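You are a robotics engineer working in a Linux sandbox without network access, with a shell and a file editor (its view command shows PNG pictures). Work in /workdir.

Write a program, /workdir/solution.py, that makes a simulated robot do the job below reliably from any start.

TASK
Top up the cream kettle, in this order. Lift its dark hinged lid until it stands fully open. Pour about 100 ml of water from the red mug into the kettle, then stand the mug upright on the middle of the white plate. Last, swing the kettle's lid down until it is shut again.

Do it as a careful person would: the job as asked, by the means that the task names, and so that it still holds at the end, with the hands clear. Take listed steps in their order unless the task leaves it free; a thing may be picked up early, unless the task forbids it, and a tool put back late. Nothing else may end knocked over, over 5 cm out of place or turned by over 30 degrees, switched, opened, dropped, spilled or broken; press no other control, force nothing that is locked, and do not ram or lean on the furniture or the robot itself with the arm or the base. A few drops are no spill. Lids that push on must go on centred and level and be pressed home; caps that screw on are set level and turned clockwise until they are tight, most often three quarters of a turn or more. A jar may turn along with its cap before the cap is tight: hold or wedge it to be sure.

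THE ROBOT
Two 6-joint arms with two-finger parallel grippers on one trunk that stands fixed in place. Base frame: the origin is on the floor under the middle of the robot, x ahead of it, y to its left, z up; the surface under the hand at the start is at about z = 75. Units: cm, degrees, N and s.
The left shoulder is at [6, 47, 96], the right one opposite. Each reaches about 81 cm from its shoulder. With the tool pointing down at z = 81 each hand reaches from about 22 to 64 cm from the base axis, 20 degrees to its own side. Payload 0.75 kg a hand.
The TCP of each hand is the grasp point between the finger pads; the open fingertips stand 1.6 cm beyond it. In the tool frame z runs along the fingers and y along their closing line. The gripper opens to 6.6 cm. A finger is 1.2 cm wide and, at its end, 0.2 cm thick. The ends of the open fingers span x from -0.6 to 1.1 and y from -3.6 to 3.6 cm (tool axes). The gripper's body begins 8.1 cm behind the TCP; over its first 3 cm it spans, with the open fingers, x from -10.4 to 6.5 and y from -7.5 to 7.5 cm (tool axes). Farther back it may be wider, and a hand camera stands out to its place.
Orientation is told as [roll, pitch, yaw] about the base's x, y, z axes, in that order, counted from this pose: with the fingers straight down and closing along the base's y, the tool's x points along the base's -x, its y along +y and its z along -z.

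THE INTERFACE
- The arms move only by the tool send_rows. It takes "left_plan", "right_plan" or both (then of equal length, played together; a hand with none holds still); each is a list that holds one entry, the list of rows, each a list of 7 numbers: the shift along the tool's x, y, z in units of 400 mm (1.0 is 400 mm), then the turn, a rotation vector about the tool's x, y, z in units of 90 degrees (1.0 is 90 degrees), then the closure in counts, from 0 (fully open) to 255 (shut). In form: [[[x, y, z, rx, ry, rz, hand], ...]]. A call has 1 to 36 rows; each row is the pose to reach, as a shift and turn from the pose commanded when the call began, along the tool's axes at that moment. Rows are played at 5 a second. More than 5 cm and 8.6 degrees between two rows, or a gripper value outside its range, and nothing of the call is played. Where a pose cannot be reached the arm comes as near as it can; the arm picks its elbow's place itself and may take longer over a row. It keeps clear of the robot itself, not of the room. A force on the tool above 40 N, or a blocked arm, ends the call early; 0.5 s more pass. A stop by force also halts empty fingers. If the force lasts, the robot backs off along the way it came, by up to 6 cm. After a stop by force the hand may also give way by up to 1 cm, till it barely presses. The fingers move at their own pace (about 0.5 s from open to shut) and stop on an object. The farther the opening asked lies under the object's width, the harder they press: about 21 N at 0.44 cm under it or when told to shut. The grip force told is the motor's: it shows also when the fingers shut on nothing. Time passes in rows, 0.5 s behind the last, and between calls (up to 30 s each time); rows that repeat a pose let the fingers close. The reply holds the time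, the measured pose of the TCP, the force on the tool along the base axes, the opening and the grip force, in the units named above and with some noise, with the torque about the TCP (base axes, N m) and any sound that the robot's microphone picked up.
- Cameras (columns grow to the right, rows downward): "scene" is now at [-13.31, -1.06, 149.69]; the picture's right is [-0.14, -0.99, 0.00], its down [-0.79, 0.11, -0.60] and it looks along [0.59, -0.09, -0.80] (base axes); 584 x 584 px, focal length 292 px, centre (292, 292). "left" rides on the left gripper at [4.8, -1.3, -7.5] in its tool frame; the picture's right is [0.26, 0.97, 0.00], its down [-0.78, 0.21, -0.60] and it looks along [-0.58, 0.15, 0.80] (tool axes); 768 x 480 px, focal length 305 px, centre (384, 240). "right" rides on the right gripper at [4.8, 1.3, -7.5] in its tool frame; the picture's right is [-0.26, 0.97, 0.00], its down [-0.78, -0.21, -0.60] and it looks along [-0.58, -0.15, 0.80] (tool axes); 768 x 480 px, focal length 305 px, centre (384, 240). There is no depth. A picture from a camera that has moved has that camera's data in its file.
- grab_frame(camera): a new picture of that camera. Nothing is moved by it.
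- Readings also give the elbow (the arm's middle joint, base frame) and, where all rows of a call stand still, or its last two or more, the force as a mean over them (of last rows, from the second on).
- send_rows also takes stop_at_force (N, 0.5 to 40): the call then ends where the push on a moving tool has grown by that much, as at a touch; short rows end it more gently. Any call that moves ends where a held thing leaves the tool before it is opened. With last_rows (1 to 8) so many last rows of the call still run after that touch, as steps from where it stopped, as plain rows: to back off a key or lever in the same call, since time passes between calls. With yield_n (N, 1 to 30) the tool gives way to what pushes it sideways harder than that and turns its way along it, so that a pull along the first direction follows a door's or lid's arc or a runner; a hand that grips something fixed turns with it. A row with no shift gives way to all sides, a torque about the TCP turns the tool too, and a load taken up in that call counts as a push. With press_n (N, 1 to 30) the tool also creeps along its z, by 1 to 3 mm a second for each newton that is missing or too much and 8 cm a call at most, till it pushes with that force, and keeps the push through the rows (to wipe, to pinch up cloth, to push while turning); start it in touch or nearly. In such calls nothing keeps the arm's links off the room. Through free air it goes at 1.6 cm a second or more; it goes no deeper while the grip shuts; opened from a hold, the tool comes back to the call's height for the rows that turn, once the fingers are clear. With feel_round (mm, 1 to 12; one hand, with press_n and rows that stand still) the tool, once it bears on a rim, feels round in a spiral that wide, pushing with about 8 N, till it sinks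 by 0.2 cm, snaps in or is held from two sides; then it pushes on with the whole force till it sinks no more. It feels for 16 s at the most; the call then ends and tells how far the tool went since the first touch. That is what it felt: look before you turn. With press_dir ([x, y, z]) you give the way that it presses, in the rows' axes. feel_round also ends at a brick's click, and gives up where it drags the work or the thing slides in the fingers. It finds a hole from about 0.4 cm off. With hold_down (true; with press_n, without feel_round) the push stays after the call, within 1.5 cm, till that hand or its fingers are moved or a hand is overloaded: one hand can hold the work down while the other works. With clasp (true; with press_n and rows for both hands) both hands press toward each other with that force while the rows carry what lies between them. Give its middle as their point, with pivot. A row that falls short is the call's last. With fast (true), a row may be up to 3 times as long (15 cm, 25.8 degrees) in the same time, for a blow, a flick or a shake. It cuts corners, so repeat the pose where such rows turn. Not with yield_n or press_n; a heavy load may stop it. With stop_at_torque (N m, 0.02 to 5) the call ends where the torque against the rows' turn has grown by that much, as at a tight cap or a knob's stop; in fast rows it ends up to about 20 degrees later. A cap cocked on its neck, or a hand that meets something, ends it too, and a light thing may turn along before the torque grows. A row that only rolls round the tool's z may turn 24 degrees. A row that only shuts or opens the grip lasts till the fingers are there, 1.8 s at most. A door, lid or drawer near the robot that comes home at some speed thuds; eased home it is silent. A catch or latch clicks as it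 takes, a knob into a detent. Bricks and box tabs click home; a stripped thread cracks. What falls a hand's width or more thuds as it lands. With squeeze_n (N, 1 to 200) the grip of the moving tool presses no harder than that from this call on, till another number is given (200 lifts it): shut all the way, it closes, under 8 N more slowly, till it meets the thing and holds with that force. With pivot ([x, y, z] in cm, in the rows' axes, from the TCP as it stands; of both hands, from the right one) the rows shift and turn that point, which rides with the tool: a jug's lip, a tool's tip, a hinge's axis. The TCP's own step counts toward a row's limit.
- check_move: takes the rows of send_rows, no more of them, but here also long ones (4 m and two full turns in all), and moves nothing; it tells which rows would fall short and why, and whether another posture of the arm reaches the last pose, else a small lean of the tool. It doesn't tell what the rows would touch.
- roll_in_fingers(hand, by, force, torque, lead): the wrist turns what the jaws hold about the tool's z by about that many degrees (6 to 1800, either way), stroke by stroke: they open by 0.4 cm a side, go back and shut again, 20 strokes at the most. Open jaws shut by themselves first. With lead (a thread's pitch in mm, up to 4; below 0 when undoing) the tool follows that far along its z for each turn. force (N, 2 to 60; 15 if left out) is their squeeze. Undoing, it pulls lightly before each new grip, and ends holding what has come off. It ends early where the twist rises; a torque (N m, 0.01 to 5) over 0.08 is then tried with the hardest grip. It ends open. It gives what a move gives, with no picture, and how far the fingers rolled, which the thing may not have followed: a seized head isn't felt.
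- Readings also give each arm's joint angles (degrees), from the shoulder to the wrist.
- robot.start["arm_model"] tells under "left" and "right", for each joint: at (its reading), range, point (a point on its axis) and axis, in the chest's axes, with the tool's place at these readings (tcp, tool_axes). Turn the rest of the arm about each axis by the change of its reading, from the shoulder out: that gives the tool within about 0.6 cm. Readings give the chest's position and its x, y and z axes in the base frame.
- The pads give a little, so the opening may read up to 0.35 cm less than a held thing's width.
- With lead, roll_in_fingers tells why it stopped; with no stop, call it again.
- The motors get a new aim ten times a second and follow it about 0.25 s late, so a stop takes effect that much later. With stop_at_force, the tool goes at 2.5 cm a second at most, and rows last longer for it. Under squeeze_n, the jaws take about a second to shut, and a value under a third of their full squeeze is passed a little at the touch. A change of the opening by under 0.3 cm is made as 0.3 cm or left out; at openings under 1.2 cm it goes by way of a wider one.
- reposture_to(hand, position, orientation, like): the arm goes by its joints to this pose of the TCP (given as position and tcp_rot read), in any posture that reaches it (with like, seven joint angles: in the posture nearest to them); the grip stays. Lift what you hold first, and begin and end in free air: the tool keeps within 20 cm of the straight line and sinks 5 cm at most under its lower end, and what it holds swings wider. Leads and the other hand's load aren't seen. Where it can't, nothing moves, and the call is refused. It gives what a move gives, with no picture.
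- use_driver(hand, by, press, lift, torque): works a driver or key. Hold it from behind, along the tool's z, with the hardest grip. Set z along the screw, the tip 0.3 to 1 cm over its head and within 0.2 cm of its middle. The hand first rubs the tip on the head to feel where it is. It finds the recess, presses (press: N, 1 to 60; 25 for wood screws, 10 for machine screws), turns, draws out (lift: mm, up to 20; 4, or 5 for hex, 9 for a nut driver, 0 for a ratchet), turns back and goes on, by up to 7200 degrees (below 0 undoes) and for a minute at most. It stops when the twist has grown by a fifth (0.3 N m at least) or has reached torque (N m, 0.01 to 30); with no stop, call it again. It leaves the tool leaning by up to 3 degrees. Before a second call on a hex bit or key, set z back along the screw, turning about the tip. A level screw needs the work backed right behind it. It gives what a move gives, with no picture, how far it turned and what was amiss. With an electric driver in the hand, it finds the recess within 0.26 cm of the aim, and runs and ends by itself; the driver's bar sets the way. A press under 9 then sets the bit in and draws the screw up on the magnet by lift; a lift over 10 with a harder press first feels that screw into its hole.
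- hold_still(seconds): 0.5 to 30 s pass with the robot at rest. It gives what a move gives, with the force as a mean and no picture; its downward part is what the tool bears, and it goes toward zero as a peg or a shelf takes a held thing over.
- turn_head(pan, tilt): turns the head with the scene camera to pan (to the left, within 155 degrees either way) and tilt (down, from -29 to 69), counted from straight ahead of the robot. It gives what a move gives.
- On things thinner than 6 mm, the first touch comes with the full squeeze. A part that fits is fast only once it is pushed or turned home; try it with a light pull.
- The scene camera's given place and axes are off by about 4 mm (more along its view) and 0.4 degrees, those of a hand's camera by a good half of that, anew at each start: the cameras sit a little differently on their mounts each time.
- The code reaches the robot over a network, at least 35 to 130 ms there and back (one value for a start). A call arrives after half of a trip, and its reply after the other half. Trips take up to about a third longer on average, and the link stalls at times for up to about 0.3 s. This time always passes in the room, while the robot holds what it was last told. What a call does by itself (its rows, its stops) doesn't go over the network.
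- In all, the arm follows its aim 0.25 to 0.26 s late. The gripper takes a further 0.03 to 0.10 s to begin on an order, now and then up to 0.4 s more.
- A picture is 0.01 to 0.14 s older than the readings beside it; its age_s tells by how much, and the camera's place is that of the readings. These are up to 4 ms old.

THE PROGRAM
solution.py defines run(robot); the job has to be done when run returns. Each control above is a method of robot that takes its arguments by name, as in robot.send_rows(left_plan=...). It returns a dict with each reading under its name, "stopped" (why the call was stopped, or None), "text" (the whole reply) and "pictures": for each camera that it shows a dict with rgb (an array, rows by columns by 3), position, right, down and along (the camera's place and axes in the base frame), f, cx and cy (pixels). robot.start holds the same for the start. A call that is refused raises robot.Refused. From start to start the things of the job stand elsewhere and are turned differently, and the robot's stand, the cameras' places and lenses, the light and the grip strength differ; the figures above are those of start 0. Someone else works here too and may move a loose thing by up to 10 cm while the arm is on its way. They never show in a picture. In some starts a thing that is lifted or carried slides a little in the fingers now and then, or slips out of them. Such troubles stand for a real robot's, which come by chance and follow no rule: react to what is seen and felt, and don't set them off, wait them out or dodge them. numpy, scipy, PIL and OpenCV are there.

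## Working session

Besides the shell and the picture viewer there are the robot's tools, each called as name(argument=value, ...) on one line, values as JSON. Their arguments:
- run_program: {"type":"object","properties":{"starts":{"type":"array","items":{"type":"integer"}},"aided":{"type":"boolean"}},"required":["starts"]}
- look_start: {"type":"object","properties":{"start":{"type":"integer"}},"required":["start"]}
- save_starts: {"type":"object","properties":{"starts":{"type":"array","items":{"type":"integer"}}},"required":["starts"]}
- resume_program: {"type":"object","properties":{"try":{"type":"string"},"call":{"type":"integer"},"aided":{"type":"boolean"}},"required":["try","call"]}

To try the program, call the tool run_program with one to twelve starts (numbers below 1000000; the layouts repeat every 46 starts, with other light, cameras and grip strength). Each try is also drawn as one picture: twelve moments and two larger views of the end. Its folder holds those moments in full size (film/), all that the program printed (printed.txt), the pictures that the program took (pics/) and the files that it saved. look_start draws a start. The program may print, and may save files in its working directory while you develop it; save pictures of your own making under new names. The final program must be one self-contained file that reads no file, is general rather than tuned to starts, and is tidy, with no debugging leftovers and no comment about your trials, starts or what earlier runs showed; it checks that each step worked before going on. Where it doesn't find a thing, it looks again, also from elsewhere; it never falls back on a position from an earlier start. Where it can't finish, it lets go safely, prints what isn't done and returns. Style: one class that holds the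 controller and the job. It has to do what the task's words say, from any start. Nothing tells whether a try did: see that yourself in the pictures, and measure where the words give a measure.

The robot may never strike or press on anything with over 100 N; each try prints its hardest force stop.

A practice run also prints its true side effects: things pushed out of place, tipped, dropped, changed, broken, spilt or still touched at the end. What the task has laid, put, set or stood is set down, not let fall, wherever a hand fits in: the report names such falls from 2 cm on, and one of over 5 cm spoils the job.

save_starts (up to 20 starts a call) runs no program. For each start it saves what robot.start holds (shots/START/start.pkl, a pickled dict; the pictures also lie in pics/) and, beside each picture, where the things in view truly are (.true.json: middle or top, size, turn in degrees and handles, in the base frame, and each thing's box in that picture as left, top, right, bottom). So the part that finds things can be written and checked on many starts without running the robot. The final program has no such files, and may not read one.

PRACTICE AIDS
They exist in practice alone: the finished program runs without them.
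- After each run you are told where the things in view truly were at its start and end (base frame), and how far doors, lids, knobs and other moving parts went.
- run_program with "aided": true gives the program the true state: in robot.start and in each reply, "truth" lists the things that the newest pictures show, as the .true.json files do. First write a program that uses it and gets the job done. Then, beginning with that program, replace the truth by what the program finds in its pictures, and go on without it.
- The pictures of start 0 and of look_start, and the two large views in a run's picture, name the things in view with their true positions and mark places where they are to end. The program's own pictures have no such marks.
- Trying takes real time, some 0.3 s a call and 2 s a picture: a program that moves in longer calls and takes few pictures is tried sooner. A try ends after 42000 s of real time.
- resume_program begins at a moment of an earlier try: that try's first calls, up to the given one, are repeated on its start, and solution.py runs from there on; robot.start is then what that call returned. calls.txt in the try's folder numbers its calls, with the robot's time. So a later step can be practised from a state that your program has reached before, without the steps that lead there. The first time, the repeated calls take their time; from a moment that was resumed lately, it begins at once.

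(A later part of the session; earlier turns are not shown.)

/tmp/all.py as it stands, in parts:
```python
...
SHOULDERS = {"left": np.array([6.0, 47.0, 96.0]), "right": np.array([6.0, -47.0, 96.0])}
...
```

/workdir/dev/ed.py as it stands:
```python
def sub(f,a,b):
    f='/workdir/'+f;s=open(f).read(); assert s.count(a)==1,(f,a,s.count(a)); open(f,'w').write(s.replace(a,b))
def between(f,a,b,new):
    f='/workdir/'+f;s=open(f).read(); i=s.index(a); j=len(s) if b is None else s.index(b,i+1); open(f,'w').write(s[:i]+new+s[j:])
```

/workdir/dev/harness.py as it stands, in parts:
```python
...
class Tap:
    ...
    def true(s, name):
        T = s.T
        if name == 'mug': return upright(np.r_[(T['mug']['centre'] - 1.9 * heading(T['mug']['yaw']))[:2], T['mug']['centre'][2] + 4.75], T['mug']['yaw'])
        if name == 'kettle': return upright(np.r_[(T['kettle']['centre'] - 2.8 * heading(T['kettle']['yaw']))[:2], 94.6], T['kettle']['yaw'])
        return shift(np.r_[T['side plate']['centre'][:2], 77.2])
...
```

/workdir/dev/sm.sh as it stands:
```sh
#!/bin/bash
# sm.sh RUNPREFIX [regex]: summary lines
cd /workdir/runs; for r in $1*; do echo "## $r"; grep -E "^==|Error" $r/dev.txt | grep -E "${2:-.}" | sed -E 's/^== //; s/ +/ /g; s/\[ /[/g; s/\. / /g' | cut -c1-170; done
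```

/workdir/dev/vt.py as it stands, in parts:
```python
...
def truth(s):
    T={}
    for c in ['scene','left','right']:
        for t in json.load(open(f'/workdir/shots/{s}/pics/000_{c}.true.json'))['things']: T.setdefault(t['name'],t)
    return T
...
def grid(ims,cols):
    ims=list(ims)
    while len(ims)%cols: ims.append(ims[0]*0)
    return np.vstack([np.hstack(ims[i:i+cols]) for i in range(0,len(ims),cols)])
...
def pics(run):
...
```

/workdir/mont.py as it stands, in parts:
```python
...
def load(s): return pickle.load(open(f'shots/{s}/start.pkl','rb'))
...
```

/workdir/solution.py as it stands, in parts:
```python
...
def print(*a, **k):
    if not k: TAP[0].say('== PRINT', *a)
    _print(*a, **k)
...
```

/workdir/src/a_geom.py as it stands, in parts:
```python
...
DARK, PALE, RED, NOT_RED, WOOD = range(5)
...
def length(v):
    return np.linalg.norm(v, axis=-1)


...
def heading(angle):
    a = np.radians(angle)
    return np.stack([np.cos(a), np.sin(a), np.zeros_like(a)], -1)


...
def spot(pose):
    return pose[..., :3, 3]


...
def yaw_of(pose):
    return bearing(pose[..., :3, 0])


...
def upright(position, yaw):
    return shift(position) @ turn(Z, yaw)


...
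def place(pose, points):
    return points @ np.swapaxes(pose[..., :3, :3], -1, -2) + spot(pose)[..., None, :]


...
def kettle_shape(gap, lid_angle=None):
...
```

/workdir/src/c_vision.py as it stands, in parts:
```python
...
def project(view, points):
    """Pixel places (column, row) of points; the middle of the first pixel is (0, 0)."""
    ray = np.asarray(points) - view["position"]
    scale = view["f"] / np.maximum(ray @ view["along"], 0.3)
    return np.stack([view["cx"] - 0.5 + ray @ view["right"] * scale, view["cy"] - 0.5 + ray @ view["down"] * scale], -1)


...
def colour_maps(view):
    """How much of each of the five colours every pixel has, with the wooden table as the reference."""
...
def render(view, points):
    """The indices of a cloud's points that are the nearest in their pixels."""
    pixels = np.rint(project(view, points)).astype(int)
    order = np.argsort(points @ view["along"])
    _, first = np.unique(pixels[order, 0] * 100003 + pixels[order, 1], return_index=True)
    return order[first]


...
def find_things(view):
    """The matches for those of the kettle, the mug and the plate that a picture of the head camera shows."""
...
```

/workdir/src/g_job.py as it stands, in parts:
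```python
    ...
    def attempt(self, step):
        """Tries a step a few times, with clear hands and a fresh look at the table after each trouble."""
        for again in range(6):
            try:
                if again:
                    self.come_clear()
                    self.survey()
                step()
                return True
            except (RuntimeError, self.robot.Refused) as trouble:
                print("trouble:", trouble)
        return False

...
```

```bash
cd /workdir/dev; ./sm.sh 050_start95 | cut -c1-120; grep -B7 -A3 "left the tool" ../runs/050_start95/dev.txt | head -12 | cut -c1-200; python3 kl.py 050_start99 | cut -c1-170
```

```text
## 050_start95
survey lid 0.0 kettle [51.6 10.9 94.6] 146 q0.64 mug [31.3 -17.8 84.5] 94 q0.81 plate [29.2 -33.9 77.2] 0 q0.96
plan free the lid 5.3 right
CAL right [0.41 0.27 -0.06 -1.46 1.54 -0.97] [-0.35 0.01 0.32]
plan free the lid 6.4
confirm kettle [0.02 0.02]
plan swing the lid 0.4 left
CAL left [-0.65 0.38 0.15 1.85 1.21 -2.73] [-0.43 -0.01 0.18]
plan swing the lid 0.4 [30 30 20.] swing_by_knob
plan pour 6.1 2 left
plan carry the mug 0.2
hold -2.0 [0.9 1.1] w 0.4 tilt 2.0 sh 0.96 2 err [0 -0.3 -0.1]
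confirm plate [0.02 0.02]
hold -2.2 [-0.1 2.1] w 0.4 tilt 1.6 sh 0.96 1 err [-0.5 -0.2 -0.1]
gauge 136 [5.12 4.98 4.88 5.1 ]
plan pour 3.7
hold -2.3 [-18.4 1.2] w 0.49 tilt 7.5 sh 0.80 7 err [-0.6 0.6 0 ]
plan pour 3.7 [30 75 15.5 6 ]
PRINT trouble: the left arm was stopped: stopped in row 9 (left hand): the held thing left the tool; the commanded pose 
survey lid 82.0 kettle [51.9 11.1 94.6] 148 q0.65 mug [31.2 6.3 84.5] 152 q0.80 plate [29.2 -33.9 77.2] 0 q0.97
plan pour 4.1 0 left
gauge 137 [4.86 5 5.08 5 ]
plan pour 3.9
hold -2.0 [-12.8 -1.2] w 0.4 tilt 0.9 sh 0.74 1 err [-0.6 0.1 0 ]
plan pour 3.7 [330 285 15.5 6 ]
hold -2.0 [-13 -1.6] w 0.4 tilt 31.0 sh 0.70 31 err [-0.4 0.1 -0.1]
confirm kettle [0.02 0.02]
hold -2.0 [-12.6 -1.7] w 0.4 tilt 49.4 sh 0.66 49 err [-0.5 0.2 -0.2]
hold -1.9 [-14.2 -1.6] w 0.39 tilt 77.7 sh 0.63 78 err [-0.5 0.3 -0.5]
hold -1.9 [-12.8 -1.4] w 0.39 tilt 1.6 sh 0.75 1 err [-0.6 0.2 -0.1]
gauge 34 [8.08 8.02 7.84 7.68]
PRINT poured about 103 ml
plan carry the mug 0.3
hold -2.2 [0.6 0.3] w 0.48 tilt 0.5 sh 0.85 1 err [-0.5 0.2 -0.1]
confirm plate [0.03 0.05]
hold -2.0 [-0.7 0.1] w 0.45 tilt 1.6 sh 0.86 2 err [-0.4 0.3 -0.1]
survey lid 82.0 kettle [51.9 11.1 94.6] 148 q0.65 mug [29.1 -33.6 85.3] 158 q0.65 plate [29.4 -33.9 77.2] 0 q0.86
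plan swing the lid 0.4 left
plan swing the lid 0.4 [330 30 20.] swing_by_knob
confirm kettle [0.02 0.02]
plan press the lid home 1.7 left
plan press the lid home 1.7
PRINT done
132 reach>settle>move l t 438.9 [32.8  2.5 87.7] e [ 0.5 -0.1  0.6] F [ 2 -5 -7] w 3.19 | lid 81.9 K [50.0,12.7,84.8] 144.0 0 M [28.7,1.9,79.7] 122.0 0 
133 reach>settle>move l t 441.1 [32.9  2.4 83.1] e [ 0.6 -0.3  0.6] F [ 3 -2  6] w 3.21 | lid 81.9 K [50.0,12.7,84.8] 144.0 0 M [28.7,1.9,79.8] 122.0 0 
134 pick_up>pinch>grip l t 443.5 [32.8  2.4 82.9] e [ 0.6 -0.2  0.4] F [0 2 7] w 0.61 | lid 81.9 K [50.0,12.7,84.8] 144.0 0 M [28.8,2.5,79.9] 117.0 5 
135 pour>pick_up>move l t 445.5 [32.5  2.9 84.1] e [ 0.3  0.3 -0.7] F [  2   0 -15] w 0.49 | lid 81.9 K [50.0,12.7,84.8] 144.0 0 M [28.6,2.9,80.7] 119.0 7 
136 check_hold>see_hold>see_hold PIC 38 left
== hold -2.3 [-18.4   1.2] w 0.49 tilt 7.5 sh 0.80 7 err [-0.6  0.6  0. ]
== plan pour 3.7 [30.  75.  15.5  6. ]
137 tip>travel>move l t 465.7 [31.   6.2 91.5] e [ 0.5 -0.8  0.6] F [ 3 -3  1] w 0.0 | lid 81.9 K [50.0,12.7,84.8] 144.0 0 M [30.5,7.2,79.7] 151.0 0 {'stopped': 'stopped in row 9 (left hand): the held
== PRINT trouble: the left arm was stopped: stopped in row 9 (left hand): the held thing left the tool; the commanded pose is now the measured one
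138 come_clear>let_go>grip l t 468.7 [31.   6.2 91.5] e [ 0.3 -0.4  0.5] F [ 1 -2  0] w 3.23 | lid 81.9 K [50.0,12.7,84.8] 144.0 0 M [30.5,7.2,79.7] 151.0 0 
139 come_clear>let_go>move l t 471.2 [31.2  5.2 99.3] e [ 0.2 -0.4  0.9] F [ 1  0 -8] w 3.23 | lid 81.9 K [50.0,12.7,84.8] 144.0 0 M [30.5,7.2,79.7] 151.0 0 
140 park>travel>move l t 477.8 [ 35.   56.4 114.5] e [ 0.5  0.1 -0.5] F [-10  -5 -11] w 3.23 | lid 81.9 K [50.0,12.7,84.8] 144.0 0 M [30.5,7.2,79.7] 151.0 0 
## 050_start99
34 open_lid>unlatch>grip l lid 7.6 K [ 53.2  18.8 109. ] 0 bel [ 0.2 -0.6 -0.1] -2 pad [-3.  1. -2.] w 4.67 F [ 3 -7  0]  
48 ing_by_knob>pinch>grip l lid 2.8 K [ 53.2  18.7 109. ] 0 bel [ 0.1 -0.5 -0. ] 0 pad [ 0.1 -0.  -0.3] w 2.09 F [-9  6  0]  
50 lid>swing_by_knob>move l lid 46.9 K [ 53.2  18.6 108. ] 0 bel [ 0.2 -0.5 -0. ] 1 pad [-0.  -0.2 -0.1] w 2.13 F [20 -6 -1]  
51 lid>swing_by_knob>move l lid 82.0 K [ 53.1  18.8 109. ] 1 bel [ 0.2 -0.6 -0. ] 0 pad [-0.2 -0.   0.4] w 2.13 F [ 7 -3 10]  
184 ing_by_knob>pinch>grip l lid 79.8 K [ 53.1  18.9 111. ] 0 bel [ 0.2 -0.9  0.1] 1 pad [ 0.4 -0.3  0.3] w 2.05 F [-13   3   1]  
186 lid>swing_by_knob>move l lid 5.2 K [ 52.9  17.9 118. ] 0 bel [0.4 0.1 0.1] -6 pad [-0.3  0.3 -0.6] w 2.13 F [-26  13  -2]  
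201 shut_lid>move l lid -0.0 K [ 52.9  17.8 119. ] 0 bel [ 0.2 -0.4 -0. ] 1 pad [-1.3  2.5 -0.7] w 0.0 F [10 -8 19] click 
202 shut_lid>move l lid -0.0 K [ 52.9  17.8 119. ] 0 bel [ 0.2 -0.4 -0. ] 1 pad [-1.1  2.7  0.4] w 0.0 F [-2  2 -9]  
```

```bash
cd /workdir/dev; cat > _e.py <<'E'
from ed import *
sub('src/g_job.py','except (RuntimeError, self.robot.Refused) as trouble','except (RuntimeError, ValueError, self.robot.Refused) as trouble')
E
python3 _e.py; cd /workdir; cat src/[a-g]_*.py > solution.py; python3 - <<'E'
import ast,re
s=open('/workdir/solution.py').read();t=ast.parse(s)
print(len(s.splitlines()),'lines, longest',max(map(len,s.splitlines())))
names=[n.name for n in ast.walk(t) if isinstance(n,(ast.FunctionDef,ast.ClassDef))]+[x.id for n in t.body if isinstance(n,ast.Assign) for x in ast.walk(n.targets[0]) if isinstance(x,ast.Name)]
print('unused',[n for n in names if len(re.findall(r'\b'+n+r'\b',s))<2])
print([l.strip() for l in s.splitlines() if re.search(r'truth|open\(|pickle|print\(|TODO|start \d',l) and 'mouth_is_open' not in l])
E
md5sum solution.py
```

```text
1428 lines, longest 136
unused ['__init__']
['print(f"poured about {self.first_volume - volume:.0f} ml")', 'print("trouble:", trouble)', 'print("not done:", ", ".join(list(steps)[done:]))', 'print("done")']
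fb0c3dee5817230155a9f1b918174d15  solution.py
```

run_program(starts=[36,37,38,39,40,41,42,43,44,45], aided=false)

```text
start 36: the program ran to its end; ended at 1023 s after 340 calls; force stops 0; side effects: none; picture: runs/051_start36/film.png
truly, at the start (base frame, cm): kettle lid middle [53.2, 20.1, 94.9], turned to -0.0 degrees (shut 0.0, open 82.0); mug middle [30.4, -4.2, 79.7], turned 131.0 degrees; kettle middle [50.5, 21.0, 84.8], turned 162.0 degrees; side plate middle [32.1, -27.6, 76.1], turned 94.0 degrees
truly, at the end (base frame, cm): kettle lid middle [52.4, 18.7, 94.9], turned to -0.0 degrees (shut 0.0, open 82.0); mug middle [31.1, -26.3, 80.2], turned 136.0 degrees; kettle middle [49.9, 19.9, 84.8], turned 156.0 degrees; side plate middle [32.1, -27.6, 76.1], turned 94.0 degrees; lid middle [57.0, 42.0, 85.3], turned -80.0 degrees; teaspoon middle [35.0, 70.0, 75.7], turned -90.0 degrees; choc spread jar middle [57.0, 42.0, 80.5], turned -80.0 degrees
truly, parts that move: kettle lid turns from 0 (shut) to 82 (open) degrees: -0 at the start, -0 to 82 on the way, -0 at the end; kettle switch turns from 0 (shut) to 14 (open) degrees: -0 at the start, -0 to -0 on the way, 0 at the end; kitchen scale tare button slides from 0 (shut) to 2 (open) mm: -0 at the start, -0 to -0 on the way, -0 at the end; dial turns from 0 (shut) to 355 (open) degrees: 0 at the start, 0 to 0 on the way, 0 at the end
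trouble: the left arm was stopped: stopped in row 12 (left hand): the held thing left the tool; the commanded pose is now the measured one
trouble: the left arm was stopped: stopped in row 12 (left hand): the held thing left the tool; the commanded pose is now the measured one
trouble: the left arm was stopped: stopped in row 6 (left hand): the held thing left the tool; the commanded pose is now the measured one
poured about 105 ml
done

start 37: the program ran to its end; ended at 594 s after 186 calls; force stops 0; side effects: none; picture: runs/051_start37/film.png
truly, at the start (base frame, cm): kettle lid middle [53.6, 25.4, 94.9], turned to -0.0 degrees (shut 0.0, open 82.0); mug middle [32.4, 5.4, 79.7], turned -88.0 degrees; kettle middle [51.1, 26.7, 84.8], turned 154.0 degrees; side plate middle [32.5, -19.6, 76.1], turned 96.0 degrees
truly, at the end (base frame, cm): kettle lid middle [53.7, 25.5, 95.2], turned to 2.9 degrees (shut 0.0, open 82.0); mug middle [31.1, -21.0, 80.2], turned -137.0 degrees; kettle middle [51.2, 26.8, 84.8], turned 154.0 degrees; side plate middle [32.5, -19.6, 76.1], turned 96.0 degrees; mug middle [73.9, 26.3, 79.8], turned -20.0 degrees; lid middle [57.0, 52.0, 85.3], turned -80.0 degrees; choc spread jar middle [57.0, 52.0, 80.5], turned -80.0 degrees; salt drum middle [81.4, 40.5, 84.0], turned -65.0 degrees; steel mixing bowl middle [77.6, 1.5, 80.2], turned -90.0 degrees; chocolate-smeared mug middle [89.5, 20.8, 79.8], turned -39.0 degrees; checked tea towel middle [67.9, -5.7, 75.2], its own corners [[62.0, -24.5, 75.1], [61.9, -24.4, 75.3], [87.4, -8.5, 75.3], [87.5, -8.6, 75.1]], 51% lying open
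truly, parts that move: kettle lid turns from 0 (shut) to 82 (open) degrees: -0 at the start, -0 to 82 on the way, 2.9 at the end; kettle switch turns from 0 (shut) to 14 (open) degrees: -0 at the start, -0 to -0 on the way, 0 at the end; kitchen scale tare button slides from 0 (shut) to 2 (open) mm: -0 at the start, -0 to -0 on the way, -0 at the end
poured about 104 ml
trouble: the left arm has no clear way
trouble: the left arm has no clear way
trouble: the left arm has no clear way
trouble: the left arm has no clear way
trouble: the left arm has no clear way
trouble: the left arm has no clear way
trouble: the left arm has no clear way
trouble: the left arm has no clear way
trouble: the left arm has no clear way
trouble: the left arm has no clear way
trouble: the left arm has no clear way
trouble: the left arm has no clear way
not done: shut the lid

start 38: the program ran to its end; ended at 557 s after 192 calls; force stops 0; side effects: none; picture: runs/051_start38/film.png
truly, at the start (base frame, cm): kettle lid middle [46.3, 15.1, 94.9], turned to -0.0 degrees (shut 0.0, open 82.0); mug middle [30.7, 3.5, 79.7], turned -71.0 degrees; kettle middle [49.1, 15.0, 84.8], turned 0.0 degrees; side plate middle [29.8, -20.5, 76.1], turned 68.0 degrees; lid middle [52.0, 42.0, 85.3], turned -80.0 degrees
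truly, at the end (base frame, cm): kettle lid middle [46.3, 14.9, 94.9], turned to -0.0 degrees (shut 0.0, open 82.0); mug middle [28.9, -21.8, 80.2], turned -128.0 degrees; kettle middle [49.1, 14.9, 84.8], turned 1.0 degrees; side plate middle [29.8, -20.5, 76.1], turned 68.0 degrees; lid middle [52.0, 42.0, 85.3], turned -80.0 degrees; teaspoon middle [30.0, 70.0, 75.7], turned -90.0 degrees; choc spread jar middle [52.0, 42.0, 80.5], turned -80.0 degrees; dial middle [50.0, 79.5, 79.8], turned to 0.0 degrees (shut 0.0, open 355.0)
truly, parts that move: kettle lid turns from 0 (shut) to 82 (open) degrees: -0 at the start, -0 to 82 on the way, -0 at the end; dial turns from 0 (shut) to 355 (open) degrees: 0 at the start, 0 to 0 on the way, 0 at the end; kitchen scale tare button slides from 0 (shut) to 2 (open) mm: -0 at the start, -0 to -0 on the way, -0 at the end; kettle switch turns from 0 (shut) to 14 (open) degrees: -0 at the start, -0 to -0 on the way, 0 at the end
poured about 100 ml
done

start 39: the program ran to its end; ended at 690 s after 222 calls; force stops 0; side effects: none; picture: runs/051_start39/film.png
truly, at the start (base frame, cm): kettle lid middle [40.9, 17.8, 94.9], turned to -0.0 degrees (shut 0.0, open 82.0); mug middle [25.2, -13.2, 79.7], turned 179.0 degrees; kettle middle [43.0, 19.6, 84.8], turned 43.0 degrees; side plate middle [31.1, -32.0, 76.1], turned -100.0 degrees; lid middle [52.0, 42.0, 85.3], turned -80.0 degrees
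truly, at the end (base frame, cm): kettle lid middle [41.3, 18.1, 94.9], turned to -0.0 degrees (shut 0.0, open 82.0); mug middle [30.5, -33.7, 80.2], turned -100.0 degrees; kettle middle [43.3, 20.0, 84.8], turned 44.0 degrees; side plate middle [31.1, -32.0, 76.1], turned -100.0 degrees; lid middle [52.0, 42.0, 85.3], turned -80.0 degrees; teaspoon middle [30.0, 70.0, 75.7], turned -90.0 degrees; choc spread jar middle [52.0, 42.0, 80.5], turned -80.0 degrees; dial middle [50.0, 79.5, 79.8], turned to 0.0 degrees (shut 0.0, open 355.0)
truly, parts that move: kettle lid turns from 0 (shut) to 82 (open) degrees: -0 at the start, -0 to 82 on the way, -0 at the end; kitchen scale tare button slides from 0 (shut) to 2 (open) mm: -0 at the start, -0 to -0 on the way, -0 at the end; kettle switch turns from 0 (shut) to 14 (open) degrees: -0 at the start, -0 to -0 on the way, 0 at the end; dial turns from 0 (shut) to 355 (open) degrees: 0 at the start, 0 to 0 on the way, 0 at the end
poured about 94 ml
done

start 40: the program ran to its end; ended at 675 s after 229 calls; force stops 0; side effects: none; picture: runs/051_start40/film.png
truly, at the start (base frame, cm): kettle lid middle [43.8, 22.6, 94.9], turned to -0.0 degrees (shut 0.0, open 82.0); mug middle [27.2, -10.0, 79.7], turned 75.0 degrees; kettle middle [41.0, 22.7, 84.8], turned 178.0 degrees; side plate middle [30.5, -33.9, 76.1], turned -107.0 degrees; lid middle [52.0, 37.0, 85.3], turned -80.0 degrees; kettle switch middle [38.9, 32.5, 77.2], turned to -0.0 degrees (shut 0.0, open 14.0)
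truly, at the end (base frame, cm): kettle lid middle [44.0, 22.6, 94.9], turned to -0.0 degrees (shut 0.0, open 82.0); mug middle [29.7, -32.1, 80.2], turned 109.0 degrees; kettle middle [41.2, 23.0, 84.8], turned 173.0 degrees; side plate middle [30.5, -33.9, 76.1], turned -107.0 degrees; lid middle [52.0, 37.0, 85.3], turned -80.0 degrees; teaspoon middle [30.0, 65.0, 75.7], turned -90.0 degrees; dial middle [50.0, 74.5, 79.8], turned to 0.0 degrees (shut 0.0, open 355.0); choc spread jar middle [52.0, 37.0, 80.5], turned -80.0 degrees; kitchen scale tare button middle [55.8, 49.9, 76.9], slid to -0.0 (shut 0.0, open 0.2); kettle switch middle [40.0, 32.9, 77.2], turned to 0.0 degrees (shut 0.0, open 14.0)
truly, parts that move: kettle lid turns from 0 (shut) to 82 (open) degrees: -0 at the start, -0 to 82 on the way, -0 at the end; kettle switch turns from 0 (shut) to 14 (open) degrees: -0 at the start, -0 to -0 on the way, 0 at the end; dial turns from 0 (shut) to 355 (open) degrees: 0 at the start, 0 to 0 on the way, 0 at the end; kitchen scale tare button slides from 0 (shut) to 2 (open) mm: -0 at the start, -0 to -0 on the way, -0 at the end
poured about 106 ml
done

start 41: the program ran to its end; ended at 370 s after 132 calls; force stops 0; side effects: none; picture: runs/051_start41/film.png
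truly, at the start (base frame, cm): kettle lid middle [27.3, 40.2, 94.9], turned to -0.0 degrees (shut 0.0, open 82.0); mug middle [37.9, 2.9, 79.7], turned -85.0 degrees; kettle middle [29.0, 38.0, 84.8], turned -50.0 degrees; side plate middle [53.0, -10.1, 76.1], turned 46.0 degrees; salt drum lid middle [39.6, 68.6, 92.8], turned -20.0 degrees; mug middle [44.3, 53.2, 79.8], turned 25.0 degrees; salt drum middle [39.6, 68.6, 84.0], turned -20.0 degrees; lid middle [25.2, 70.8, 85.3], turned -29.0 degrees; kettle switch middle [23.1, 30.0, 77.2], turned to -0.0 degrees (shut 0.0, open 14.0); chocolate-smeared mug middle [59.2, 60.4, 79.8], turned 6.0 degrees; choc spread jar middle [25.2, 70.8, 80.5], turned -29.0 degrees
truly, at the end (base frame, cm): kettle lid middle [27.3, 40.2, 94.9], turned to -0.0 degrees (shut 0.0, open 82.0); mug middle [37.9, 2.9, 79.7], turned -85.0 degrees; kettle middle [29.0, 38.0, 84.8], turned -50.0 degrees; side plate middle [53.0, -10.1, 76.1], turned 46.0 degrees; salt drum lid middle [39.6, 68.6, 92.8], turned -20.0 degrees; lid middle [25.2, 70.8, 85.3], turned -29.0 degrees; salt drum middle [39.6, 68.6, 84.0], turned -20.0 degrees; mug middle [44.3, 53.2, 79.8], turned 25.0 degrees; choc spread jar middle [25.2, 70.8, 80.5], turned -29.0 degrees; chocolate-smeared mug middle [59.2, 60.4, 79.8], turned 6.0 degrees
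truly, parts that move: kettle lid turns from 0 (shut) to 82 (open) degrees: -0 at the start, -0 to -0 on the way, -0 at the end; kettle switch turns from 0 (shut) to 14 (open) degrees: -0 at the start, -0 to -0 on the way, -0 at the end; kitchen scale tare button slides from 0 (shut) to 2 (open) mm: -0 at the start, -0 to -0 on the way, -0 at the end
trouble: the kettle isn't where it was
trouble: the kettle isn't where it was
trouble: the kettle isn't where it was
trouble: the kettle isn't where it was
trouble: the kettle isn't where it was
trouble: the kettle isn't where it was
not done: open the lid, pour the water, stand the mug on the plate, shut the lid

start 42: the program ran to its end; ended at 628 s after 208 calls; force stops 0; side effects: none; picture: runs/051_start42/film.png
truly, at the start (base frame, cm): kettle lid middle [50.5, 15.7, 94.9], turned to -0.0 degrees (shut 0.0, open 82.0); mug middle [32.7, -8.6, 79.7], turned -109.0 degrees; kettle middle [47.8, 15.0, 84.8], turned -163.0 degrees; side plate middle [36.0, -36.9, 76.1], turned -178.0 degrees; teaspoon middle [35.0, 65.0, 75.7], turned -90.0 degrees
truly, at the end (base frame, cm): kettle lid middle [50.4, 15.8, 94.9], turned to -0.0 degrees (shut 0.0, open 82.0); mug middle [34.4, -37.4, 80.2], turned -164.0 degrees; kettle middle [47.6, 15.3, 84.8], turned -167.0 degrees; side plate middle [36.0, -36.9, 76.1], turned -178.0 degrees; teaspoon middle [35.0, 65.0, 75.7], turned -90.0 degrees; lid middle [57.0, 37.0, 85.3], turned -80.0 degrees
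truly, parts that move: kettle lid turns from 0 (shut) to 82 (open) degrees: -0 at the start, -0 to 82 on the way, -0 at the end; dial turns from 0 (shut) to 355 (open) degrees: 0 at the start, 0 to 0 on the way, 0 at the end; kettle switch turns from 0 (shut) to 14 (open) degrees: -0 at the start, -0 to -0 on the way, 0 at the end; kitchen scale tare button slides from 0 (shut) to 2 (open) mm: -0 at the start, -0 to -0 on the way, -0 at the end
poured about 95 ml
done

start 43: the program ran to its end; ended at 592 s after 215 calls; force stops 0; side effects: none; picture: runs/051_start43/film.png
truly, at the start (base frame, cm): kettle lid middle [46.1, 9.9, 94.9], turned to -0.0 degrees (shut 0.0, open 82.0); mug middle [34.1, -12.7, 79.7], turned 16.0 degrees; kettle middle [48.9, 9.7, 84.8], turned -4.0 degrees; side plate middle [30.9, -45.5, 76.1], turned 81.0 degrees; lid middle [52.0, 32.0, 85.3], turned -80.0 degrees
truly, at the end (base frame, cm): kettle lid middle [46.1, 9.7, 94.9], turned to -0.0 degrees (shut 0.0, open 82.0); mug middle [32.6, -45.7, 80.2], turned -20.0 degrees; kettle middle [48.9, 9.6, 84.8], turned -2.0 degrees; side plate middle [30.9, -45.5, 76.1], turned 81.0 degrees; teaspoon middle [30.0, 60.0, 75.7], turned -90.0 degrees; lid middle [52.0, 32.0, 85.3], turned -80.0 degrees
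truly, parts that move: kettle lid turns from 0 (shut) to 82 (open) degrees: -0 at the start, -0 to 82 on the way, -0 at the end; dial turns from 0 (shut) to 355 (open) degrees: 0 at the start, 0 to 0 on the way, 0 at the end; kettle switch turns from 0 (shut) to 14 (open) degrees: -0 at the start, -0 to -0 on the way, 0 at the end; kitchen scale tare button slides from 0 (shut) to 2 (open) mm: -0 at the start, -0 to -0 on the way, -0 at the end
poured about 99 ml
done

start 44: the program ran to its end; ended at 636 s after 218 calls; force stops 0; side effects: none; picture: runs/051_start44/film.png
truly, at the start (base frame, cm): kettle lid middle [44.8, 15.6, 94.9], turned to -0.0 degrees (shut 0.0, open 82.0); mug middle [34.5, -9.5, 79.7], turned 19.0 degrees; kettle middle [44.7, 12.8, 84.8], turned -91.0 degrees; side plate middle [29.7, -37.4, 76.1], turned 68.0 degrees; kettle switch middle [35.0, 10.7, 77.2], turned to -0.0 degrees (shut 0.0, open 14.0)
truly, at the end (base frame, cm): kettle lid middle [44.9, 15.7, 94.9], turned to -0.0 degrees (shut 0.0, open 82.0); mug middle [28.5, -38.9, 80.2], turned -125.0 degrees; kettle middle [44.8, 12.9, 84.8], turned -92.0 degrees; side plate middle [29.7, -37.4, 76.1], turned 68.0 degrees; lid middle [52.0, 37.0, 85.3], turned -80.0 degrees; teaspoon middle [30.0, 65.0, 75.7], turned -90.0 degrees; choc spread jar middle [52.0, 37.0, 80.5], turned -80.0 degrees
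truly, parts that move: kettle lid turns from 0 (shut) to 82 (open) degrees: -0 at the start, -0 to 82 on the way, -0 at the end; kettle switch turns from 0 (shut) to 14 (open) degrees: -0 at the start, -0 to -0 on the way, 0 at the end; kitchen scale tare button slides from 0 (shut) to 2 (open) mm: -0 at the start, -0 to -0 on the way, -0 at the end; dial turns from 0 (shut) to 355 (open) degrees: 0 at the start, 0 to 0 on the way, 0 at the end
poured about 94 ml
done

start 45: the program ran to its end; ended at 851 s after 278 calls; force stops 0; side effects: none; picture: runs/051_start45/film.png
truly, at the start (base frame, cm): kettle lid middle [52.9, 18.4, 94.9], turned to -0.0 degrees (shut 0.0, open 82.0); mug middle [29.9, -14.5, 79.7], turned 156.0 degrees; kettle middle [50.3, 19.5, 84.8], turned 158.0 degrees; side plate middle [30.8, -39.7, 76.1], turned 8.0 degrees; teaspoon middle [35.0, 65.0, 75.7], turned -90.0 degrees
truly, at the end (base frame, cm): kettle lid middle [52.6, 18.2, 94.9], turned to -0.0 degrees (shut 0.0, open 82.0); mug middle [29.6, -40.5, 80.2], turned -133.0 degrees; kettle middle [50.0, 19.4, 84.8], turned 157.0 degrees; side plate middle [30.8, -39.7, 76.1], turned 8.0 degrees; teaspoon middle [35.0, 65.0, 75.7], turned -90.0 degrees; lid middle [57.0, 37.0, 85.3], turned -80.0 degrees; dial middle [55.0, 74.5, 79.8], turned to 0.0 degrees (shut 0.0, open 355.0)
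truly, parts that move: kettle lid turns from 0 (shut) to 82 (open) degrees: -0 at the start, -0 to 82 on the way, -0 at the end; dial turns from 0 (shut) to 355 (open) degrees: 0 at the start, 0 to 0 on the way, 0 at the end; kettle switch turns from 0 (shut) to 14 (open) degrees: -0 at the start, -0 to -0 on the way, 0 at the end; kitchen scale tare button slides from 0 (shut) to 2 (open) mm: -0 at the start, -0 to -0 on the way, -0 at the end
trouble: the left arm was stopped: stopped in row 11 (left hand): the held thing left the tool; the commanded pose is now the measured one
poured about 100 ml
done
```

```bash
cd /workdir; cp solution.py old/solution_051.py; ls runs/051_start41 runs/051_start41/pics | head -40; head -30 runs/051_start41/calls.txt | cut -c1-200; tail -22 runs/051_start37/calls.txt | cut -c1-200
```

```text
runs/051_start41:
calls.txt
film
film.png
pics
printed.txt
solution.py

runs/051_start41/pics:
000_left.json
000_left.png
000_right.json
000_right.png
000_scene.json
000_scene.png
006_scene.json
006_scene.png
007_left.json
007_left.png
010_left.json
010_left.png
015_left.json
015_left.png
019_left.json
019_left.png
026_left.json
026_left.png
032_left.json
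032_left.png
037_left.json
037_left.png
045_scene.json
045_scene.png
046_left.json
046_left.png
050_left.json
050_left.png
055_left.json
055_left.png
058_left.json
1 1.0 s send_rows
2 2.8 s send_rows
3 4.3 s send_rows
4 6.1 s send_rows
5 6.2 s grab_frame
6 8.8 s grab_frame
7 15.1 s send_rows
8 15.1 s grab_frame
9 18.8 s send_rows
10 20.9 s send_rows
11 22.8 s send_rows
12 22.9 s grab_frame
13 27.4 s send_rows
14 30.6 s send_rows
15 30.6 s grab_frame
16 35.7 s send_rows
17 40.5 s send_rows
18 42.2 s send_rows
19 44.0 s send_rows
20 44.1 s grab_frame
21 48.2 s send_rows
22 55.5 s send_rows
23 58.0 s send_rows
24 58.1 s grab_frame
25 63.6 s send_rows
26 65.3 s send_rows
27 67.1 s send_rows
28 67.2 s grab_frame
29 70.9 s send_rows
30 76.5 s send_rows
165 527.8 s send_rows
166 530.2 s send_rows
167 536.8 s send_rows
168 536.9 s grab_frame
169 539.8 s grab_frame
170 545.1 s send_rows
171 550.2 s send_rows
172 550.3 s grab_frame
173 555.6 s send_rows
174 560.2 s send_rows
175 564.9 s send_rows
176 572.3 s send_rows
177 572.4 s grab_frame
178 573.9 s send_rows
179 575.5 s send_rows
180 577.5 s send_rows
181 578.9 s send_rows
182 584.2 s send_rows
183 589.4 s send_rows
184 592.0 s send_rows
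185 593.8 s send_rows
186 593.9 s grab_frame
```

View /workdir/runs/051_start41/film.png

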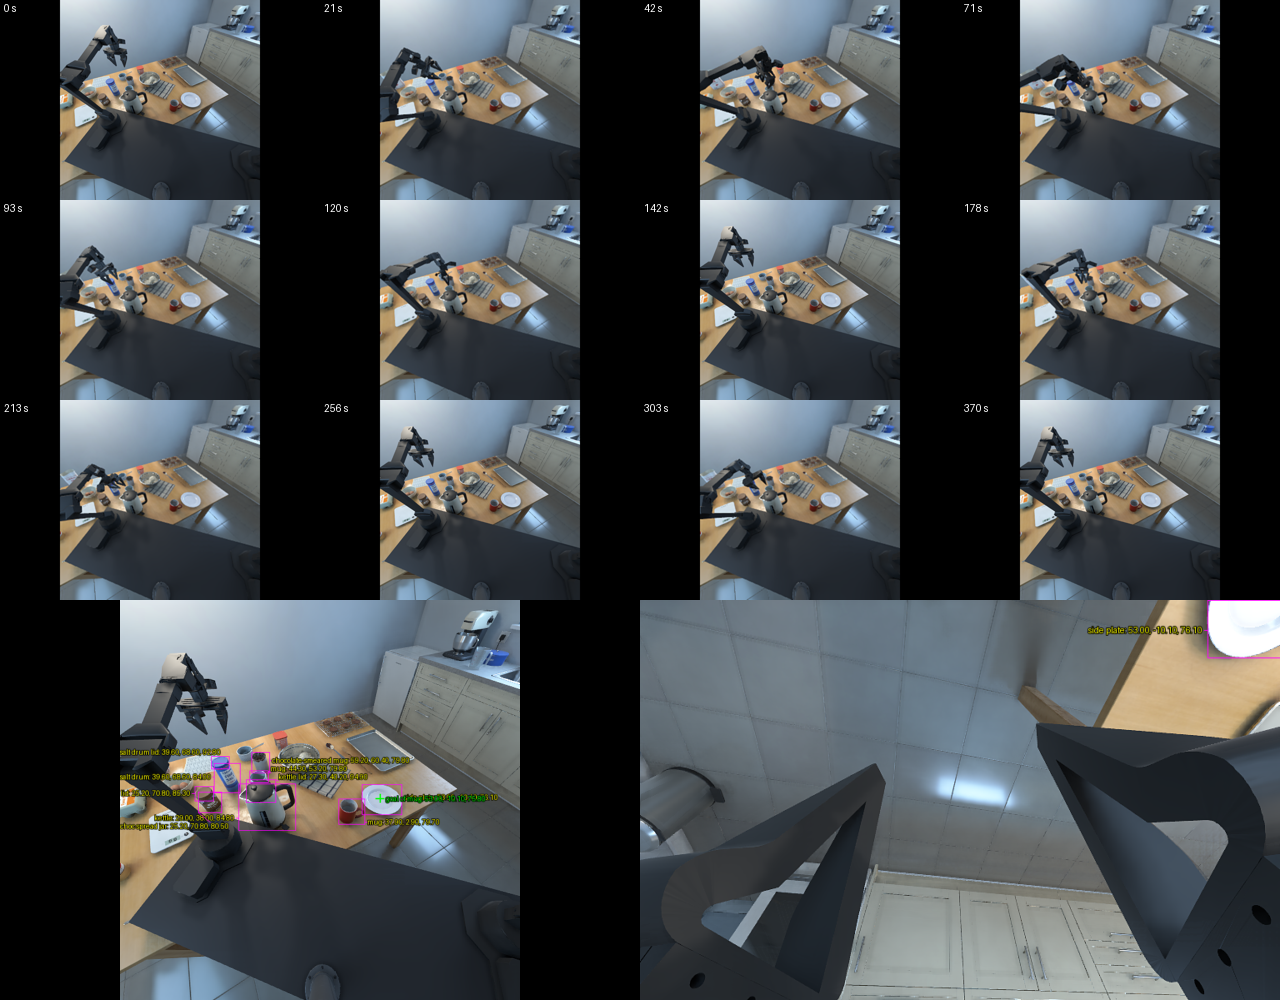

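save_starts(starts=[36,37,38,39,40,41,42,43,44,45,87,133])

```text
shots/36: start.pkl, pics/000_scene.true.json, pics/000_right.true.json, pics/000_left.true.json
shots/37: start.pkl, pics/000_scene.true.json, pics/000_right.true.json, pics/000_left.true.json
shots/38: start.pkl, pics/000_scene.true.json, pics/000_right.true.json, pics/000_left.true.json
shots/39: start.pkl, pics/000_scene.true.json, pics/000_right.true.json, pics/000_left.true.json
shots/40: start.pkl, pics/000_scene.true.json, pics/000_right.true.json, pics/000_left.true.json
shots/41: start.pkl, pics/000_scene.true.json, pics/000_right.true.json, pics/000_left.true.json
shots/42: start.pkl, pics/000_scene.true.json, pics/000_right.true.json, pics/000_left.true.json
shots/43: start.pkl, pics/000_scene.true.json, pics/000_right.true.json, pics/000_left.true.json
shots/44: start.pkl, pics/000_scene.true.json, pics/000_right.true.json, pics/000_left.true.json
shots/45: start.pkl, pics/000_scene.true.json, pics/000_right.true.json, pics/000_left.true.json
shots/87: start.pkl, pics/000_scene.true.json, pics/000_right.true.json, pics/000_left.true.json
shots/133: start.pkl, pics/000_scene.true.json, pics/000_right.true.json, pics/000_left.true.json
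```

```bash
cd /workdir/dev; cat ../runs/051_start41/pics/006_scene.json | tr -d ' \n' | cut -c1-500; echo; cat > q59.py <<'E'
import glob,json,cv2,numpy as np,vt
np.set_printoptions(precision=2,suppress=True,linewidth=200)
exec(open('/workdir/old/solution_051.py').read())
def ld(f):
    j=json.load(open(f[:-3]+'json'));v={k:np.array(x) for k,x in j.items()};v['rgb']=cv2.imread(f)[:,:,::-1].copy();return v
if __name__=='__main__':
    F=sorted(glob.glob('/workdir/runs/051_start41/pics/*left.png'))[2:8]
    vt.out(vt.grid([cv2.resize(ld(f)['rgb'],(448,280)) for f in F],3))
E
python3 q59.py
```

```text
{"position":[-13.4,2.19,149.9],"right":[0.2871,-0.9579,0.0],"down":[-0.7507,-0.225,-0.6211],"along":[0.595,0.1784,-0.7837],"f":270.6,"cx":292.0,"cy":292.0,"age_s":0.036}
```

View /workdir/v/a.png

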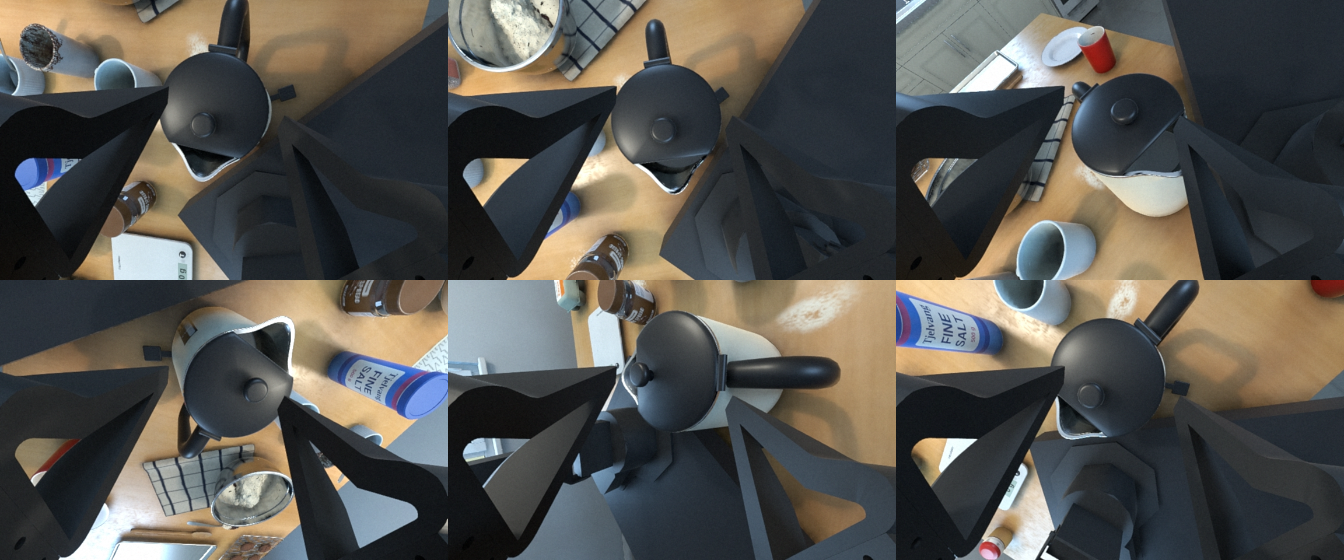

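```bash
cd /workdir/dev; cat > q60.py <<'E'
from q59 import *
ims=[]
for f in sorted(glob.glob('/workdir/runs/051_start41/pics/*scene.png'))[1:4]:
    v=ld(f);T=find_things(v);print(f[-14:],[(k,spot(m['pose']).round(1),round(float(yaw_of(m['pose']))),round(m['quality'],2)) for k,m in T.items()])
K=upright(np.array([27.2,40.15,94.6]),-50)
c=project(v,spot(K)-9*Z).astype(int);maps=colour_maps(v)
def crop(im): return cv2.resize(im[c[1]-65:c[1]+65,c[0]-65:c[0]+65],(390,390),interpolation=cv2.INTER_CUBIC)
ims.append(crop(v['rgb']));ims.append(crop((np.dstack([maps[PALE],maps[WOOD]*.4,maps[DARK]])*255).astype(np.uint8)))
p,col=kettle_shape(.22,0.);P=place(K,p);s=render(v,P);im=v['rgb'].copy();uv=np.rint(project(v,P[s])).astype(int)
im[uv[:,1],uv[:,0]]=im[uv[:,1],uv[:,0]]//2+np.where(col[s,None]==DARK,[0,0,127],[127,0,0]);ims.append(crop(im))
vt.out(vt.grid(ims,3))
E
python3 q60.py
```

```text
/006_scene.png [('kettle', array([26.5, 39.2, 94.6]), -150, np.float32(0.47)), ('mug', array([37. ,  4. , 84.5]), -86, np.float32(0.84)), ('plate', array([ 51.9, -10.7,  77.2]), 0, np.float32(0.97))]
/045_scene.png [('kettle', array([26.4, 39.2, 94.6]), -148, np.float32(0.48)), ('mug', array([37. ,  4. , 84.5]), -86, np.float32(0.84)), ('plate', array([ 52. , -10.6,  77.2]), 0, np.float32(0.97))]
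/072_scene.png [('kettle', array([26.4, 39.2, 94.6]), -148, np.float32(0.48)), ('mug', array([37. ,  4. , 84.5]), -86, np.float32(0.84)), ('plate', array([ 52. , -10.6,  77.2]), 0, np.float32(0.97))]
```

View /workdir/v/a.png

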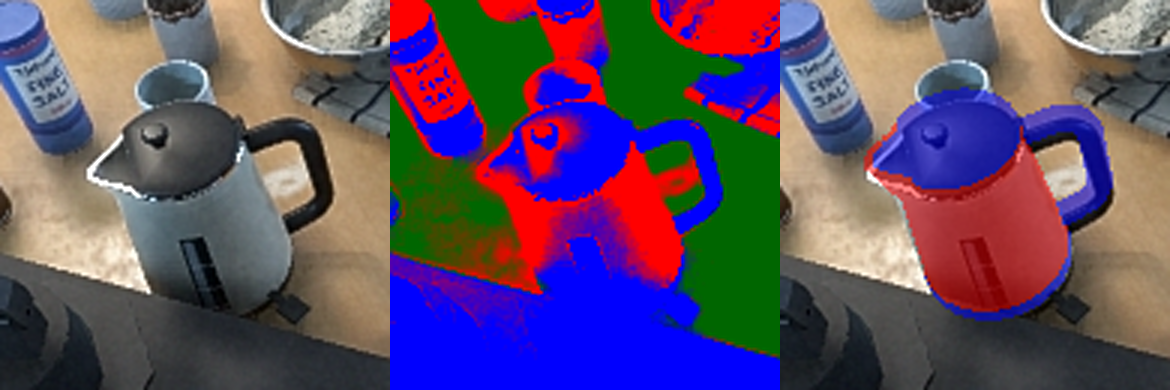

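```bash
cd /workdir/dev; cat > q61.py <<'E'
import pickle,os,re
from q59 import *
out=[]
def add(name,v,c,yaw,lid):
    v={k:np.asarray(v[k]) for k in ('rgb','position','right','down','along','f','cx','cy')}
    out.append(dict(name=name,view=v,pose=upright(np.r_[(c-2.8*heading(yaw))[:2],94.6],yaw),lid=lid))
for run in sorted(os.listdir('/workdir/runs')):
    if run[:3] not in ('031','037','041','043','050'): continue
    for p in vt.pics(run):
        if p['tag'].endswith('survey') and 'rgb' in p: add(run+':%d'%p['call'],p,p['T']['kettle']['centre'],p['T']['kettle']['yaw'],p['T']['kettle lid']['now'])
for s in range(36,46):
    T=vt.truth(s);add(f'051_start{s}',ld(sorted(glob.glob(f'/workdir/runs/051_start{s}/pics/*scene.png'))[1]),T['kettle']['centre'],T['kettle']['yaw'],0)
for s in sorted(map(int,os.listdir('/workdir/shots'))):
    T=vt.truth(s)
    if 'kettle' in T: add(f's{s}',vt.load(s)['pictures']['scene'],T['kettle']['centre'],T['kettle']['yaw'],0)
pickle.dump(out,open('/tmp/kettles.pkl','wb'));print(len(out))
for s in range(46):
    T={}
    for c in ['scene','left','right']:
        for t in json.load(open(f'/workdir/shots/{s}/pics/000_{c}.true.json'))['things']:
            if t['name']=='mug' and t['size'][1]!=7.8: continue
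            T.setdefault(t['name'],t)
    k=T['kettle'];d=length((k['centre']-2.8*heading(k['yaw'])-SHOULDERS['left'])[:2]);p=T['side plate']['centre']
    print(s,'%.0f/%.0f'%(d,length((p-SHOULDERS['right'])[:2])),end='; ')
E
python3 q61.py
```

```text
155
0 49/27; 1 53/28; 2 57/29; 3 59/27; 4 59/34; 5 60/25; 6 51/37; 7 55/31; 8 56/25; 9 52/32; 10 63/37; 11 50/43; 12 47/28; 13 52/24; 14 52/36; 15 49/25; 16 56/28; 17 53/27; 18 61/31; 19 52/28; 20 58/28; 21 66/26; 22 55/27; 23 50/34; 24 55/32; 25 52/41; 26 57/35; 27 48/28; 28 50/46; 29 55/35; 30 54/37; 31 53/33; 32 42/36; 33 53/25; 34 54/29; 35 56/29; 36 54/33; 37 52/38; 38 51/36; 39 46/29; 40 45/28; 41 22/60; 42 54/32; 43 55/25; 44 50/26; 45 55/26; 
```

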